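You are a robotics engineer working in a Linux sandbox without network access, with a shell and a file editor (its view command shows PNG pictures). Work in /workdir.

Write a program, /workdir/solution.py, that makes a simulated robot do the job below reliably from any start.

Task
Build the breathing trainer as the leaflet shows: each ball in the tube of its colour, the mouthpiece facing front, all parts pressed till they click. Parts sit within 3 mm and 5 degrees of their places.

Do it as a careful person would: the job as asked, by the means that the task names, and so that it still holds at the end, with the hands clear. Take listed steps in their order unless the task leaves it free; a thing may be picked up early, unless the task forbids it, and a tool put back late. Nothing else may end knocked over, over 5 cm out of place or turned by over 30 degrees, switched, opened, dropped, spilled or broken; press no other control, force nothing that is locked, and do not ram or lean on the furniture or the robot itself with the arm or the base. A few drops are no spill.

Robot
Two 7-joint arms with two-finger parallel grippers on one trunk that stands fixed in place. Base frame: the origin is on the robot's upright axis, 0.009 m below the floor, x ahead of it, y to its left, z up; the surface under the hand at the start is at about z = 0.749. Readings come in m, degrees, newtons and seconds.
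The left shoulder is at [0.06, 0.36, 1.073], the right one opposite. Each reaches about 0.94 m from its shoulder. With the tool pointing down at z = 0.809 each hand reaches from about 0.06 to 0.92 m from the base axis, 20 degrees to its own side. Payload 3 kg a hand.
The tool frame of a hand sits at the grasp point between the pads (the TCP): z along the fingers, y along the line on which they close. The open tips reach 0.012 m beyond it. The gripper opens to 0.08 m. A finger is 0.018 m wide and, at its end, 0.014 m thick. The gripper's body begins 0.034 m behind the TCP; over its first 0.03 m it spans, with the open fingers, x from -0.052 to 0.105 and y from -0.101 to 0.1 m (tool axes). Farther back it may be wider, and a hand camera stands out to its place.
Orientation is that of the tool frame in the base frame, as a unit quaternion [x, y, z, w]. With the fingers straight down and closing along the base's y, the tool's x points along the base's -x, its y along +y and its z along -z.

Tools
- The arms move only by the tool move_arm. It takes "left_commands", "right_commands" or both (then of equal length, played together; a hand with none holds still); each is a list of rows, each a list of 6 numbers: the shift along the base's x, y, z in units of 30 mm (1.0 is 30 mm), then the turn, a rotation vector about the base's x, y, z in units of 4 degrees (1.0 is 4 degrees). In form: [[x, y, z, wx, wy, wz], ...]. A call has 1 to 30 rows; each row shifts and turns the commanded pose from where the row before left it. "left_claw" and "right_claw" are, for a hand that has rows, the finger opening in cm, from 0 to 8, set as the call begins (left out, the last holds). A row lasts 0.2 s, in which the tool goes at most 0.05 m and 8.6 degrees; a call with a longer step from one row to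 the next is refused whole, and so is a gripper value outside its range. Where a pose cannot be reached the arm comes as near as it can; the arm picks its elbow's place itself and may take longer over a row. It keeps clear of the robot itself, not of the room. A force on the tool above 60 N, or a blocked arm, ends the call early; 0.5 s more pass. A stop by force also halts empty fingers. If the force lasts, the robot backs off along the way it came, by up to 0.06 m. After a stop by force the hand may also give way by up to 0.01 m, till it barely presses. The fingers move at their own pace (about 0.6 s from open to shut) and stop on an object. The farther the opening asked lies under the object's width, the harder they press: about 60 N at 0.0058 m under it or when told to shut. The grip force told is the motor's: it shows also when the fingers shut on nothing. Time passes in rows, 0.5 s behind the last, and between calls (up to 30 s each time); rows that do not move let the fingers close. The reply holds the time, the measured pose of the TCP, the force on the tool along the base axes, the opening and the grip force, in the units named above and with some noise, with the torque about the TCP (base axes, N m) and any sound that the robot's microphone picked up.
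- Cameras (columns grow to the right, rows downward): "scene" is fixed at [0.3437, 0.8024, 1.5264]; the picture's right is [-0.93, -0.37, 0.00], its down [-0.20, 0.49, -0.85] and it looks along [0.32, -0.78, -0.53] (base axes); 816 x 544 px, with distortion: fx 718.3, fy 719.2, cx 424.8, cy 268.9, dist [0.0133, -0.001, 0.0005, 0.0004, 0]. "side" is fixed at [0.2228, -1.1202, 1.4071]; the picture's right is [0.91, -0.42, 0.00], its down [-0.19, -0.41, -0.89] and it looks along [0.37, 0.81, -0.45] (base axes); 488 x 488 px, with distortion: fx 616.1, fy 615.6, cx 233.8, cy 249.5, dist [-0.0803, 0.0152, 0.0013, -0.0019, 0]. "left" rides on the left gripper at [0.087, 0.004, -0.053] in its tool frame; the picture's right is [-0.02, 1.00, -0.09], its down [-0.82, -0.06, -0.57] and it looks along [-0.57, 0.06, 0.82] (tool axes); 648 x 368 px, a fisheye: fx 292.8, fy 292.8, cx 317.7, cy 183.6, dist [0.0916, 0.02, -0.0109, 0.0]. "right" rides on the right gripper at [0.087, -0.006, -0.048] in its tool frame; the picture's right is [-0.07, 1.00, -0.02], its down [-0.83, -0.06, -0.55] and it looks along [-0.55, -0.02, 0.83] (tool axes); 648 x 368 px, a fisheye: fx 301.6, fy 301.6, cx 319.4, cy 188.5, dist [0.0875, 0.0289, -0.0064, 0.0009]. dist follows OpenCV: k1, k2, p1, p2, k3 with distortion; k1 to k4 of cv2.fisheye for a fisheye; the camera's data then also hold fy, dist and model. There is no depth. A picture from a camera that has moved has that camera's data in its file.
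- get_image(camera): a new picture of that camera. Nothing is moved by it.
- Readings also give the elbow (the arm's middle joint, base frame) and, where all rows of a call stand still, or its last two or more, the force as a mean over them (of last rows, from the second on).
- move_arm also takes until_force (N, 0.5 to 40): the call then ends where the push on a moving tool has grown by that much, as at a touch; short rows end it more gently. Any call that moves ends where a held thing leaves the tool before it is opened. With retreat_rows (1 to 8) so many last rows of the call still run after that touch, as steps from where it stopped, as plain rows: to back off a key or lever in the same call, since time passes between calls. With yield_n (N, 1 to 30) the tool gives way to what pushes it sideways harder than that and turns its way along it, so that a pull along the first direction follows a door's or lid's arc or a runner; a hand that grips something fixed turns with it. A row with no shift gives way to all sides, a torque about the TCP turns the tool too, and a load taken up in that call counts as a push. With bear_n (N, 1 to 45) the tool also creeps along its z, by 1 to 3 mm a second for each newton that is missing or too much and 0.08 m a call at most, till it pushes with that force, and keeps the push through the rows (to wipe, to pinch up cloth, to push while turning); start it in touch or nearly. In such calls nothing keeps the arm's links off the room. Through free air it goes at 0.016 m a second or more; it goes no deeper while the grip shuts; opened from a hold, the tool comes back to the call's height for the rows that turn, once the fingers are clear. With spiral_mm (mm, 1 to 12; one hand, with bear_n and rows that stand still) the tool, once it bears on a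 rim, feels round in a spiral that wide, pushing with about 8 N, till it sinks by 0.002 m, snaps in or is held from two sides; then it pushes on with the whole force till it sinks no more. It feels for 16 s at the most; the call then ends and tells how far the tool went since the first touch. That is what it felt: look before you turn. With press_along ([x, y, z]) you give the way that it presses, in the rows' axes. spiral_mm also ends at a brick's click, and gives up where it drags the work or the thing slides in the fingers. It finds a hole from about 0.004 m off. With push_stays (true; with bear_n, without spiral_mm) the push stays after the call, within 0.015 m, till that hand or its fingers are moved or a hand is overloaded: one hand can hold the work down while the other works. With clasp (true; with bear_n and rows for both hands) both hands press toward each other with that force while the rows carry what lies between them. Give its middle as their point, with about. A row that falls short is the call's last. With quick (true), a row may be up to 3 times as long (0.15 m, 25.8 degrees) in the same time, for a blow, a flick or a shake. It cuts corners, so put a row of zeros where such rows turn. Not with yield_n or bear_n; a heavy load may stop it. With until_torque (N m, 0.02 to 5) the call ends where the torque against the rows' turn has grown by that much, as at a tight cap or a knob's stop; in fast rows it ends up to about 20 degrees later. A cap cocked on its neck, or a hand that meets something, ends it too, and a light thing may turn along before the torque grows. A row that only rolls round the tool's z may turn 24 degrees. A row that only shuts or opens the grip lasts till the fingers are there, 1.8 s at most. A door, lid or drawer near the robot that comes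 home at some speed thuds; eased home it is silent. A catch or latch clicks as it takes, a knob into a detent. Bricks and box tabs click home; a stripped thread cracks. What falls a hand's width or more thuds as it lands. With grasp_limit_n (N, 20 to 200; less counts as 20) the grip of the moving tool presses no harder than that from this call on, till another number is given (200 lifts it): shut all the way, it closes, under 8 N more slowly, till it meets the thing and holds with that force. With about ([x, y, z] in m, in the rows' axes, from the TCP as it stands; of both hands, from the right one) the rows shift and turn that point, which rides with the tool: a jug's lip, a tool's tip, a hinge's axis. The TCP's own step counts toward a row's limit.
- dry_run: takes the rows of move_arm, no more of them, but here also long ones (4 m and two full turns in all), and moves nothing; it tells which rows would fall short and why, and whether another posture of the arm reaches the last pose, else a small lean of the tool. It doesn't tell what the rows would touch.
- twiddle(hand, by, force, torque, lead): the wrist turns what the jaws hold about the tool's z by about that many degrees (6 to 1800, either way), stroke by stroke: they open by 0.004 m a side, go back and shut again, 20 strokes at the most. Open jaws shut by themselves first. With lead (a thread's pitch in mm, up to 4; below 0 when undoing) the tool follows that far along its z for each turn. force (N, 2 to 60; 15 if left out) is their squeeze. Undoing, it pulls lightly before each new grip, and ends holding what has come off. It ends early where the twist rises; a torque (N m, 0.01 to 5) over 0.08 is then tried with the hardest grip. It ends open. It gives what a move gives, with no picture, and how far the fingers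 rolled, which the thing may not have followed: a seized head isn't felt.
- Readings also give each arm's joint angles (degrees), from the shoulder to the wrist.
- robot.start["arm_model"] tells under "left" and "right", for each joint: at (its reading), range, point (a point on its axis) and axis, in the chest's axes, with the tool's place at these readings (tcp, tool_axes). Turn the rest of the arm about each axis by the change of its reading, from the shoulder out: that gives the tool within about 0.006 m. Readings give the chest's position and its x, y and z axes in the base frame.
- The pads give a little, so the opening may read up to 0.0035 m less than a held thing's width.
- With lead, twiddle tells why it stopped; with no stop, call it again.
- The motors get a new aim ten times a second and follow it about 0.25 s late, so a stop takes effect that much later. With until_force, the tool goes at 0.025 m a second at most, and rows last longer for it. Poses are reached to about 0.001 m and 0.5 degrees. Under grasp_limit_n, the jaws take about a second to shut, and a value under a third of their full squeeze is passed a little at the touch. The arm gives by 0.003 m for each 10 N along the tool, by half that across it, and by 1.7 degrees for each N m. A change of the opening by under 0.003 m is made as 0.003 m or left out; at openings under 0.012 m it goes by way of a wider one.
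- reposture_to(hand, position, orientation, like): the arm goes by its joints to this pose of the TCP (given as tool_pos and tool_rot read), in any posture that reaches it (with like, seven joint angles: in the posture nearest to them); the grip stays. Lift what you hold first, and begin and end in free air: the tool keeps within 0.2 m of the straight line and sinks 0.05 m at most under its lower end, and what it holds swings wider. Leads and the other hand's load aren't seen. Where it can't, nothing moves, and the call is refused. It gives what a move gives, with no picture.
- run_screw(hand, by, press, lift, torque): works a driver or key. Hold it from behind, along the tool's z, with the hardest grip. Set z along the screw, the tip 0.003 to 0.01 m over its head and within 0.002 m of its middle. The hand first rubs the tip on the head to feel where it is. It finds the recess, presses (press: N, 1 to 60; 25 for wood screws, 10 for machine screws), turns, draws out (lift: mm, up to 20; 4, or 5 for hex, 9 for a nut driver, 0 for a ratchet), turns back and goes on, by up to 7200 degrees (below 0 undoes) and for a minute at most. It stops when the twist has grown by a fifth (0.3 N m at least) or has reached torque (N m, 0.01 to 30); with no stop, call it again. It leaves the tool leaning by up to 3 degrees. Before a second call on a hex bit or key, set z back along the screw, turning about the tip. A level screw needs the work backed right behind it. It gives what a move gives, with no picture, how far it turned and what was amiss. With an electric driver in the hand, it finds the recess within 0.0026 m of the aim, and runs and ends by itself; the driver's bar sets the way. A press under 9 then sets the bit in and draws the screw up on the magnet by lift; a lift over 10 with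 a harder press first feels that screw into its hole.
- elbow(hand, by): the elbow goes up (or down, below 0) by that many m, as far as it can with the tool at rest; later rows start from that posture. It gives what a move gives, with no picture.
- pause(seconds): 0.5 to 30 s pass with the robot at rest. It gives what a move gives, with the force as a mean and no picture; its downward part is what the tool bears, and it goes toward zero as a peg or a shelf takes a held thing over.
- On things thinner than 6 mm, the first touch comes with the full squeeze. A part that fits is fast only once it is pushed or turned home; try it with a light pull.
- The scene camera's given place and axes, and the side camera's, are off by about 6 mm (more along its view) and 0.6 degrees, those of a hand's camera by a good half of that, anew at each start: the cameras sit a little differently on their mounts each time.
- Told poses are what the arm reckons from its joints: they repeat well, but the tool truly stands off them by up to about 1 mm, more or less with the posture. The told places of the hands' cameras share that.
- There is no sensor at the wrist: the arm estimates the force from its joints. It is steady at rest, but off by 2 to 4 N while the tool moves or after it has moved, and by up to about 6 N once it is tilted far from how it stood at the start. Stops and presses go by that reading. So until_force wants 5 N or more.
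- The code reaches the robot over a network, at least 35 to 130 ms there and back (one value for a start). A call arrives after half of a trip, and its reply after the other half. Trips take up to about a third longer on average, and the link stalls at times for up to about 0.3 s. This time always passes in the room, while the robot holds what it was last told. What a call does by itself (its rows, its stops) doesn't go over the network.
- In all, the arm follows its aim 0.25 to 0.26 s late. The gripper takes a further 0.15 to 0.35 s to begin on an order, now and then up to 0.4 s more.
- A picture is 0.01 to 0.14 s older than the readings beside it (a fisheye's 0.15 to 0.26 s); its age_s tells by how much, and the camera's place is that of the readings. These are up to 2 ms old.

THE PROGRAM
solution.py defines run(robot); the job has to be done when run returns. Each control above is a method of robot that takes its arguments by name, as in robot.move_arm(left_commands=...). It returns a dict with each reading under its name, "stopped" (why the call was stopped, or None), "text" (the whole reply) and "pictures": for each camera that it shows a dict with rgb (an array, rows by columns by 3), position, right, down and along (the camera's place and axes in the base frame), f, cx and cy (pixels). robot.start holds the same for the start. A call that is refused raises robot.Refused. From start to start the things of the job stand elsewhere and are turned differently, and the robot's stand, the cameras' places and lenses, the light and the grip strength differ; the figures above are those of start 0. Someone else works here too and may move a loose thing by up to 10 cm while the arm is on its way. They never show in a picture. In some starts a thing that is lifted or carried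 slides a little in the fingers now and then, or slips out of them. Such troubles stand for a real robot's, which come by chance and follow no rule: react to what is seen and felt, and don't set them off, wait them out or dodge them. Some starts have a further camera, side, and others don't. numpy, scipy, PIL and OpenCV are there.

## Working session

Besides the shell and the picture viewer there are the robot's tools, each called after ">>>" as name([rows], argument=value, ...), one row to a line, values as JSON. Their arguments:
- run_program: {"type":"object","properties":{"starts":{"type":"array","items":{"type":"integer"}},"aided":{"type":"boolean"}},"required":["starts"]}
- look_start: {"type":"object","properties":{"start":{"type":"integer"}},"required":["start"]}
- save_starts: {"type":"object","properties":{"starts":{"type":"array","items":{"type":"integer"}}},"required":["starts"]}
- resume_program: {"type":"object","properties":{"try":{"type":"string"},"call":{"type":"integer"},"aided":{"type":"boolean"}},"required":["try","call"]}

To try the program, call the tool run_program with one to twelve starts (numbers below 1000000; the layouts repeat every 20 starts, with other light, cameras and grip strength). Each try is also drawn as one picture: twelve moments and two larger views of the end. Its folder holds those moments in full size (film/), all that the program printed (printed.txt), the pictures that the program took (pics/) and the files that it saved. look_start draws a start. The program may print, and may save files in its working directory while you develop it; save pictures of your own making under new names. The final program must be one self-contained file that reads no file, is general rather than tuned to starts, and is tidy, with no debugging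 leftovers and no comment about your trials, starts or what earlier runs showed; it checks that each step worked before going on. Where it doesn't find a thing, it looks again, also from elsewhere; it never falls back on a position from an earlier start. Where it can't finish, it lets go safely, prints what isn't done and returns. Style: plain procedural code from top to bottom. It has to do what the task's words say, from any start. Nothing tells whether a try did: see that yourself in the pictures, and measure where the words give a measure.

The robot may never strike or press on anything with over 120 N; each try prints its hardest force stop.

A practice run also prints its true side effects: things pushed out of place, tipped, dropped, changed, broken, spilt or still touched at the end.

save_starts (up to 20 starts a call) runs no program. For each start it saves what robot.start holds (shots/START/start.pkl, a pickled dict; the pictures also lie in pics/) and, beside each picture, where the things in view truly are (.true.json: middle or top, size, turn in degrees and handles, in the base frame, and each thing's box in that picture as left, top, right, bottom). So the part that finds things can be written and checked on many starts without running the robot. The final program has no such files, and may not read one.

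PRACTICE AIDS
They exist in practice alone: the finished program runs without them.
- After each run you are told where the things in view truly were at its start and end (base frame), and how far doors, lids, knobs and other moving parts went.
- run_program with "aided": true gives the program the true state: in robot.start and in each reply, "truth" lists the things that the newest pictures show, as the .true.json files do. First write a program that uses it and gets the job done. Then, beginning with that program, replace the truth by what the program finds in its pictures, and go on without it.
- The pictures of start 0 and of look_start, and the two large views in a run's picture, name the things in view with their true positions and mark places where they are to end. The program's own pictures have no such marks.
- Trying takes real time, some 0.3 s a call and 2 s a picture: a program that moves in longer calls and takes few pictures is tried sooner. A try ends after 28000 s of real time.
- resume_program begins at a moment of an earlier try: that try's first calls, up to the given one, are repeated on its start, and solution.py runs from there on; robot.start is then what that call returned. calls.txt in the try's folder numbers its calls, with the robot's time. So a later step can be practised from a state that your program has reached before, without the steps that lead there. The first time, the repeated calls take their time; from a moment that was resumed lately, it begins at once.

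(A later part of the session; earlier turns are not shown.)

```bash
cd /workdir && ls && ls src dev && wc -l src/*.py && cat dev/build.sh && cat dev/off.py
```

```text
__pycache__
dev
pics
runs
shots
solution.py
src
start0
v
dev:
base.pkl
between.py
build.sh
cal.pkl
cam.py
collect.py
collect2.py
drops.py
ed.py
f1.py
f2.py
f3.py
final_037.py
harness.py
lay.py
lay2.py
lib0.py
lint.py
meas.py
mont.py
off.py
post.py
probe.py
ptime.py
res.sh
shape.py
slip.py
sm.py
src_037
t1.py
t10.py
t11.py
t12.py
t13.py
t14.py
t15.py
t2.py
t3.py
t4.py
t5.py
t6.py
t7.py
t8.py
t9.py
tr.sh
x.sh
x1.py
x_ball.py
x_res.py

src:
p1_basics.py
p2_models.py
p3_vision.py
p4_arms.py
p5_room.py
p6_find.py
p7_plan.py
p8_handle.py
p9_build.py
    92 src/p1_basics.py
   252 src/p2_models.py
   413 src/p3_vision.py
   151 src/p4_arms.py
   237 src/p5_room.py
   286 src/p6_find.py
   216 src/p7_plan.py
   358 src/p8_handle.py
   291 src/p9_build.py
  2296 total
#!/bin/bash
# usage: build.sh [extra files]  -> solution.py
cd /workdir; cat src/p*.py "$@" > solution.py; python3 -c "import ast;ast.parse(open('/workdir/solution.py').read())"; wc -l solution.py
import pickle,time,sys,glob; sys.path.insert(0,"/workdir/dev")
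for f in sorted(glob.glob('/workdir/src/p*.py')): exec(compile(open(f).read(),f,'exec'))
import cam
def offjob(start,pics):
    job=dict(reading=start,clicks=0,arms={h:read_arm(start,h) for h in HANDS},mounts={h:np.eye(4) for h in HANDS},gains={},poses={},bench=0.74,shapes=SH,lenses={})
    set_scale(job,1.0)
    for h in HANDS: job['lenses'][h]=np.linalg.inv(tool_pose(job,h))@make_view(job,h,pics[h])['told']
    return job
SH=kit_shapes(COLOURS)
TN={'base':'trainer base','top':'trainer top','filter':'breath filter','mouthpiece':'mouthpiece',**{c+' tube':c+' banded tube' for c in COLOURS},**{c+' ball':c+' ball' for c in COLOURS}}
def draw(job,view,name,pose,n=260,half=None,txt=''):
    C=camera_pose(job,view); c=dict(view,position=C[:3,3],right=C[:3,0],down=C[:3,1],along=C[:3,2]); m=job['models'][name]
    im,pr=cam.zoom(c,apply(pose,m['middle']),half or m['radius']*1.15+.004,n,up=C[:3,1] if view['camera'] in HANDS else UP)
    for q in pr(outline(job,view,name,pose)[1]): cv2.circle(im,tuple(int(v*16) for v in q),10,(255,0,255),-1,cv2.LINE_AA,4)
    cv2.putText(im,txt,(2,12),0,.42,(255,255,0),1); return im
def loadlog(s):
    job,groups,cal,TR=pickle.load(open(sorted(glob.glob(f'/workdir/runs/01[012]_start{s}/log.pkl'))[-1],'rb'))
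    job['shapes']=SH; job.setdefault('misses',[]); set_scale(job,job['scale']); return job,groups,cal,TR
def cloudpic(job,P,res=.0022):
    im=np.zeros((int(.75/res),int(1.45/res),3),np.uint8); P=P[np.argsort(P[:,2])]
    r=((1.15-P[:,0])/res).astype(int); c=((.68-P[:,1])/res).astype(int); ok=(r>=0)&(r<im.shape[0])&(c>=0)&(c<im.shape[1])
    col=cv2.applyColorMap((np.sqrt(np.clip((P[:,2]-job['bench'])/.3,0,1))*255).astype(np.uint8)[None],cv2.COLORMAP_TURBO)[0][:,::-1]
    im[r[ok],c[ok]]=col[ok]; d=cv2.dilate(im,np.ones((2,2))); return np.where(im.any(2,keepdims=True),im,d)
def loadcal(s):
    job,groups,cal,TR,Ps=pickle.load(open(f'/workdir/v/cal{s}.pkl','rb')); job['shapes']=SH; job.setdefault('misses',[]); set_scale(job,job['scale']); return job,groups,cal,TR,Ps
LOGS=[0,1,2,3,5,7,9,11,13,14,16]
import json,os
from PIL import Image
def loadd(run,pat):
    f=sorted(glob.glob(f'/workdir/runs/{run:03d}_*/d{pat}*.pkl'))[0]
    job,TR,ex=pickle.load(open(f,'rb')); job['shapes']=SH; job.setdefault('misses',[]); set_scale(job,job['scale']); return job,TR,ex
def runviews(run,job):
    out=[]
    for f in sorted(glob.glob(f'/workdir/runs/{run:03d}_*/pics/*.json'),key=lambda f:int(os.path.basename(f).split('_')[0])):
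        n,c=os.path.basename(f)[:-5].split('_')
        if int(n)==0 or c not in HANDS: continue
        p=json.load(open(f)); p['rgb']=np.array(Image.open(f[:-4]+'png').convert('RGB')); v=make_view(job,c,p)
        v['hands']={c:(v['told']@np.linalg.inv(job['lenses'][c]),.08)}; v['n']=int(n); out.append(v)
        if len(out)>=runviews.limit: break
    return out
runviews.limit=40
def save(name,ims,cols):
    ims=list(ims); ims+=[ims[0]*0]*(-len(ims)%cols)
    Image.fromarray(np.vstack([np.hstack(ims[i:i+cols]) for i in range(0,len(ims),cols)])).save('/workdir/v/'+name)
np.set_printoptions(precision=3,suppress=True,linewidth=160,legacy='1.25')
def loadr(run,s,pat):
    f=sorted(glob.glob(f'/workdir/runs/{run:03d}_start{s}/d{pat}*.pkl'))[0]
    job,TR,ex=pickle.load(open(f,'rb')); job['shapes']=SH; job.setdefault('misses',[]); set_scale(job,job['scale']); return job,TR,ex
def unaided(d):
    """job and a picture loader from a try's saved pictures"""
    fs=sorted(glob.glob(f'/workdir/runs/{d}/pics/*.json'),key=lambda f:int(os.path.basename(f).split('_')[0]))
    fs=[f for f in fs if 'true' not in f]
    start=pickle.load(open(sorted(glob.glob('/workdir/shots/*/start.pkl'))[0],'rb'))
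    class R: pass
    r=R(); r.start=start; job=start_job(r)
    def load(f):
        n,c=os.path.basename(f)[:-5].split('_')[:2]
        p=json.load(open(f)); p['rgb']=np.array(Image.open(f[:-4]+'png').convert('RGB')); v=make_view(job,c,p)
        v['hands']={c:(v['told']@np.linalg.inv(job['lenses'][c]),.08)} if c in HANDS else {}; v['n']=int(n); return v
    return job,[f for f in fs if not os.path.basename(f).startswith('000')],load
def resurvey(d):
    c=f'/workdir/v/sv_{d}.pkl'
    if os.path.exists(c):
        job,groups,close=pickle.load(open(c,'rb')); job['shapes']=SH; set_scale(job,job['scale']); return job,groups,close
    job,fs,load=unaided(d); V=[load(f) for f in fs[:34]]; views=V[:24:3]; groups=[V[k:k+3] for k in range(0,24,3)]
    balance_colours(job,views); job['poses']={'base':search(job,'base',views)[0][1]}
    calibrate(job,views,(8,8,6,4,3),.02); close=V[24:34]
    job['poses']={'base':search(job,'base',close[-5:])[0][1]}; calibrate(job,close,(12,10,7,4,3,2,2),.02)
    base=job['poses']['base']; map_bench(job,groups); set_pose(job,'base',base)
    pickle.dump(({k:v for k,v in job.items() if k not in('robot','shapes','models')},groups,close),open(c,'wb')); return job,groups,close
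DS=sorted(os.path.basename(f)[3:-4] for f in glob.glob('/workdir/v/sv_*.pkl') if '040_' not in f and '037_start40' not in f)
def truth(d):
    out={}
    for f in glob.glob(f"/workdir/shots/{d.split('start')[1]}/pics/*.true.json"):
        T=json.load(open(f)); T=T['things'] if isinstance(T,dict) else T
        for t in T:
            if 'centre' in t: out[(t['name'],tuple(np.round(t['centre'],2)))]=t
    return list(out.values())
def clouds_of(d,job,groups):
    c=f'/workdir/v/cl_{d}.pkl'
    if not os.path.exists(c): pickle.dump([apply(camera_pose(job,g[0]),stereo_points(job,g)) for g in groups],open(c,'wb'))
    return pickle.load(open(c,'rb'))
```

```bash
cd /workdir && cat src/p9_build.py
```

```text
# ---------------------------------------------------------------- building

# Where fingertips press on a part that stands in its seat, and how far they are open (mm).
PRESS_SPOTS = {"tube": (0, 0, TUBE_LENGTH, 14), "top": (0, -3, 18, 30),
               "filter": (0, 0, FILTER_HEIGHT, 13), "mouthpiece": (0, -1, 19, 26)}


def work_places(job):
    """Poses of the base that face the robot in reach of both hands: cost, pose and the parts in the way."""
    skins = {name: thinned(apply(pose, job["models"][name]["skin"]), 0.008)
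             for name, pose in job["poses"].items() if name != "base"}
    skins["clutter"] = job["clutter"][np.abs(job["clutter"][:, 1]) < 0.35]
    tall = cKDTree(job["clutter"][job["clutter"][:, 2] > job["bench"] + 0.11, :2])
    poses = [frame(turn(UP, yaw), (x, y, job["bench"]))
             for x, y, yaw in product(np.arange(0.58, 0.75, 0.015), np.arange(-0.15, 0.151, 0.015), (-90, -105, -75))]
    places = []
    for pose in [job["poses"]["base"]] + poses:
        cost, blocking = site_cost(job, pose) + 3 * ramp(tall.query(pose[:2, 3])[0], 0.22, 0.12), []
        for name, skin in skins.items():
            x, y, _ = unapply(pose, skin).T / job["scale"]
            if ((np.abs(x) < 0.085) & (np.abs(y) < 0.071)).any():
                blocking.append(name)
                cost += 100 if name == "clutter" else 4 if "ball" in name else 1.3
            elif ((np.abs(x) < 0.105) & (np.abs(y + 0.025) < 0.115)).any():
                cost += 0.4
        places.append((cost - 0.7 * (not places), pose, blocking if places else []))
    return sorted(places, key=lambda place: place[0])


def bring_base(job):
    """Makes room and carries the base by its post to where both hands can work on it."""
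    for _ in range(8):
        _, pose, blocking = work_places(job)[0]
        if pose is job["poses"]["base"]:
            return
        if "clutter" not in blocking and any(move_aside(job, name, work_area(job, pose)) for name in blocking):
            continue
        views = locate(job, "base")
        goals = [(cost, pose) for cost, pose, blocking in work_places(job) if not blocking][:12]
        if goals[0][1] is job["poses"]["base"] or relocate(job, "base", goals, views):
            locate(job, "base")
            return
        if not relocate(job, "base", spare_places(job, "base", job["poses"]["base"], np.zeros((0, 3))), views):
            make_room(job, "base")


def make_room(job, name):
    """Moves away the nearest loose part that can be moved, or else the trainer."""
    skin = thinned(apply(job["poses"][name], job["models"][name]["skin"]), 0.008)
    gaps = {other: gap_to(job, other, skin).min() for other in job["poses"] if other not in [name, "base"] + job["fitted"]}
    keep_free = np.vstack([work_area(job, job["poses"]["base"]), middle_of(job, name) + lathe([(0.05, 0), (0.12, 0)])])
    if any(move_aside(job, other, keep_free) for other in sorted(gaps, key=gaps.get) if gaps[other] < 0.12):
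        return
    grasps, slides = grasps_of(job, name), []
    for cost, way in trainer_slides(job):
        if name != "base" and np.linalg.norm(way) > 0.04:
            moved = dict(job, poses=dict(job["poses"]))
            set_pose(moved, "base", shifted(job["poses"]["base"], way))
            access = min(plan_drag(moved, name)[0], *(pick_costs(moved, hand, name, grasps)[1].min() for hand in HANDS))
            slides.append((access + 0.3 * cost, way))
    if not slide_trainer(job, slides):
        raise Setback("there is no way to get at the %s" % name)


def keep_off_edge(job):
    """Slides the trainer back if it has come near the bench's edge."""
    for _ in range(3):
        if edge_gap(job, job["poses"]["base"]) < EDGE_GAP and not slide_trainer(job, trainer_slides(job)):
            make_room(job, "base")


def release_pose(job, name):
    """Where the hand lets go of a part: in its seat, or for a ball in its tube's mouth."""
    seat, depth = seat_of(job, name)
    return (shifted(seat, (depth - 0.001) * UP), 0.004) if "ball" in name else (seat, depth)


def check_base(job, hand, views):
    """Follows the base in pictures; where they don't show it well, the other hand looks."""
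    pose, agreed = fit_on_bench(job, "base", job["poses"]["base"], views, (14, 8, 4, 2))
    if agreed < 0.45 or strokes_shown(job, "base", pose, views) < 120:
        aim = apply(job["poses"]["base"], 0.03 * UP)
        views = views + peek(job, OTHER[hand], aim)
        agreed, pose = best_first([rated(job, "base", pose, views)] + search(job, "base", views, aim))[0]
    if agreed < 0.42:
        raise Setback("the base is no longer where it was")
    set_pose(job, "base", pose)


def line_up(job, hand, name, doubt):
    """Brings a held part just over its seat, measuring both on the way. Gives the tool pose that seats it."""
    for attempt in range(3):
        goal, depth = release_pose(job, name)
        cost, planned = placing(job, hand, [(0.0, goal)])
        if not np.isfinite(cost):
            raise Setback("the %s can't be brought to its seat as it is held" % name)
        from_post = unit((goal[:3, 3] - apply(job["poses"]["base"], POST_Y / 1000 * EY)) * (1, 1, 0))
        aside = 0.024 * from_post * (job["models"][name]["type"] not in ("ball", "top"))
        travel(job, hand, overhead(job, hand, shifted(planned, aside + (depth + 0.03) * UP), 0.0)[0])
        check_base(job, hand, check_hold(job, hand, doubt and not attempt))
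        goal, in_hand = release_pose(job, name)[0], job["held"][hand]["pose"]
        if job["models"][name]["round"]:
            rotation = (planned @ in_hand)[:3, :3]
            goal[:3, :3] = swing(rotation[:, 2], UP) @ rotation
        tool = above_floor(job, name, goal, (goal @ np.linalg.inv(in_hand))[None], opening(job, hand))[0][0]
        if np.abs(planned - tool)[:3, :3].max() < 0.06 and np.abs(planned - tool)[:3, 3].max() < 0.006:
            steer(job, hand, shifted(tool, (depth + 0.02) * UP), until_force=8)
            steer(job, hand, shifted(tool, (depth + 0.006) * UP), until_force=8)
            return tool
    raise Setback("the %s could not be lined up with its seat" % name)


def insert(job, hand, name):
    """Pushes a held part into its seat, as hard as the grip allows, and lets go."""
    for attempt in range(3):
        tool = line_up(job, hand, name, attempt > 0)
        depth = release_pose(job, name)[1]
        feel_down(job, hand, tool)
        if "ball" in name:
            return let_go(job, hand, 0.009)
        inside = tool[2, 3] + depth - 0.005
        if tool_pose(job, hand)[2, 3] > inside:
            press(job, hand, 20 + 6 * attempt, inside - 0.001)
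        if tool_pose(job, hand)[2, 3] < inside or job["clicked"]:
            press(job, hand, min(HARDEST_PRESS, job["reading"][hand + "_grasp_force"]), tool[2, 3] - 0.0035)
            return let_go(job, hand)
        steer(job, hand, shifted(tool_pose(job, hand), (depth + 0.01) * UP), pace=0.005)
    raise Setback("the %s does not go into its seat" % name)


def press_home(job, name, pose):
    """Presses a part that stands in its seat with the fingertips; the mouthpiece astride its elbow."""
    *spot, width = np.array(PRESS_SPOTS[job["models"][name]["type"]]) * job["scale"] / 1000
    yaws = heading(pose[:3, 1]) + np.array((0, 180) if name == "mouthpiece" else ANY_TURN)
    cost, hand, tool = fingertip_pose(job, [apply(pose, spot)], width, obstacles(job, name), range(-35, 36, 10), yaws)
    if not np.isfinite(cost):
        raise Setback("there is no room to press the %s" % name)
    if touch(job, hand, tool, width, 0.005):
        if name == "mouthpiece":
            nudge(job, hand, 0.003 * UP)
            set_fingers(job, hand, 0.0, grasp_limit_n=200)
        press(job, hand, HARDEST_PRESS, tool[2, 3] - 0.012)
        set_fingers(job, hand, width + 0.006 * (name == "mouthpiece"))
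    back_off(job, hand)


def ball_shows(job, name, views):
    """Whether a ball's hue shows through its tube, just over the deck."""
    points = apply(seat_of(job, name)[0], sphere(3, 6) * job["scale"] / 1000)
    seen = np.array([np.median(colours_at(job, view, project(job, view, points[None])), 1) for view in views], np.float32)
    hue, saturation, _ = cv2.cvtColor(seen, cv2.COLOR_RGB2HSV)[:, 0].T
    return bool(np.any((np.abs(wrap(hue - PAINTS[name.split()[0]][0])) < 28) & (saturation > 0.15)))


def seen_in_seat(job, name):
    """The pose in which a part is seen to stand in its seat, or None."""
    views = view_trainer(job, name)
    seat, depth = seat_of(job, name)
    if "ball" in name:
        return seat if ball_shows(job, name, views) else None
    spread = (0.0005, 0.0005, 0.005, 3.0, 3.0, 0.01 if job["models"][name]["round"] else 10.0)
    guesses = [seat @ frame(turn(UP, yaw), rise * UP)
               for yaw in (range(-60, 61, 15) if name == "mouthpiece" else [0]) for rise in (0.0, 0.004, 0.008)]
    agreed, pose = best_first(fit(job, name, guess, views, seat, spread, (10, 7, 4, 2))[::-1] for guess in guesses)[0]
    x, y, z = unapply(seat, pose[:3, 3])
    return pose if agreed > 0.35 and np.hypot(x, y) < 0.004 and -0.003 < z < depth else None


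def view_trainer(job, name):
    """Pictures of a part's seat from the front."""
    for _ in range(2):
        base = job["poses"]["base"]
        aim = (middle_of(job, name) + apply(base, 0.03 * UP)) / 2
        views = look(job, aim, 2, 0.21, side=-3 * base[:3, 1])
        pose, agreed = fit_on_bench(job, "base", base, views, (14, 8, 4, 2))
        if agreed > 0.45:
            set_pose(job, "base", pose)
            break
        locate(job, "base")
    return views


def face_front(job, name, pose):
    """Turns a seated part till it is seen to face front; a push keeps the base from turning along."""
    for _ in range(4):
        if pose is None:
            break
        seat = seat_of(job, name)[0]
        askew = wrap(heading(pose[:3, 0]) - heading(seat[:3, 0]))
        if abs(askew) < 2.5:
            return
        job["poses"][name] = pose
        hand = grip_in_place(job, name, seat)
        push = min(30.0, 0.8 * job["reading"][hand + "_grasp_force"])
        press(job, hand, push, tool_pose(job, hand)[2, 3] - 0.004, -askew)
        let_go(job, hand)
        pose = seen_in_seat(job, name)
    raise Setback("the %s is not seen to face front" % name)


def fetch(job, name):
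    """Gets a part into a hand, by a grasp with which it can be seated. Gives that hand."""
    may_hand_over = job["models"][name]["type"] not in ("ball", "mouthpiece")
    for attempt in range(6):
        views = locate(job, name)
        route = plan_route(job, name, [(0.0, release_pose(job, name)[0])], may_hand_over, True)
        if route:
            return get_hold(job, name, route, views)
        if attempt == 3:
            make_room(job, "base")
        elif not (stand_up(job, name, views) or move_aside(job, name, work_area(job, job["poses"]["base"]))):
            make_room(job, name)
    raise Setback("no grasp brings the %s to its seat" % name)


def fit_part(job, name):
    """Fetches a part, seats it and checks that it is home."""
    before = [other for other in job["fitted"] if other != name]
    if name not in job["fitted"]:
        insert(job, fetch(job, name), name)
    set_fitted(job, before, [name])
    pose = seen_in_seat(job, name)
    for _ in range(2):
        if pose is not None and not job["clicked"] and "ball" not in name:
            press_home(job, name, pose)
            pose = seen_in_seat(job, name)
    if not job["clicked"] and pose is None:
        set_fitted(job, before)
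        raise Setback("the %s is not in its seat" % name)
    if not job["clicked"] and pose[2, 3] > job["poses"][name][2, 3] + 0.0025:
        raise Setback("the %s does not go home" % name)
    if name == "mouthpiece":
        face_front(job, name, pose)
    if not job["clicked"] and "ball" not in name:
        print("The %s sits in its place and was pressed hard, but no click was heard." % name)
    set_fitted(job, before + [name])


def persist(job, step, *arguments):
    """Tries a step till it works. Tells whether it did."""
    for attempt in range(9):
        try:
            if attempt or job["held"]:
                free_hands(job)
            if attempt and step is fit_part:
                locate(job, "base")
            step(job, *arguments)
            return True
        except Exception as trouble:
            print("Setback: %s." % trouble)
    return False


def leave(job):
    """Takes the hands off the work; what can't be set down in a good place is lowered where it is."""
    if not persist(job, free_hands):
        for hand in list(job["held"]):
            feel_down(job, hand, shifted(tool_pose(job, hand), -0.3 * UP))
            set_fingers(job, hand, job["held"].pop(hand)["width"] + PLAY)
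        persist(job, free_hands)


def start_job(robot):
    """All that the program knows; the bench's height and the kit's scale are first guesses."""
    job = {"robot": robot, "reading": robot.start, "clicked": False, "idle": np.zeros(3), "misses": [],
           "bench": 0.745, "order": COLOURS, "shapes": kit_shapes(COLOURS), "poses": {}, "held": {}, "fitted": [],
           "gains": {}, "lenses": {}, "clutter": np.zeros((1, 3)), "dice": np.random.default_rng(0),
           "arms": {hand: read_arm(robot.start, hand) for hand in HANDS},
           "mounts": {hand: np.eye(4) for hand in HANDS}}
    for hand in HANDS:
        camera = make_view(job, hand, robot.start["pictures"][hand])["told"]
        job["lenses"][hand] = np.linalg.inv(tool_pose(job, hand)) @ camera
    set_scale(job, 1.0)
    return job


def run(robot):
    job = start_job(robot)
    ready = persist(job, survey)
    if ready:
        persist(job, bring_base)
    left, middle, right = job["order"]
    to_do = [colour + kind for kind in (" tube", " ball") for colour in (middle, left, right)]
    to_do += ["top", "filter", "mouthpiece"]
    while ready and to_do and persist(job, fit_part, to_do[0]):
        to_do.pop(0)
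        persist(job, keep_off_edge)
    leave(job)
    print("Not done: " + ", ".join(to_do) + "." if to_do else "The breathing trainer is built.")
```

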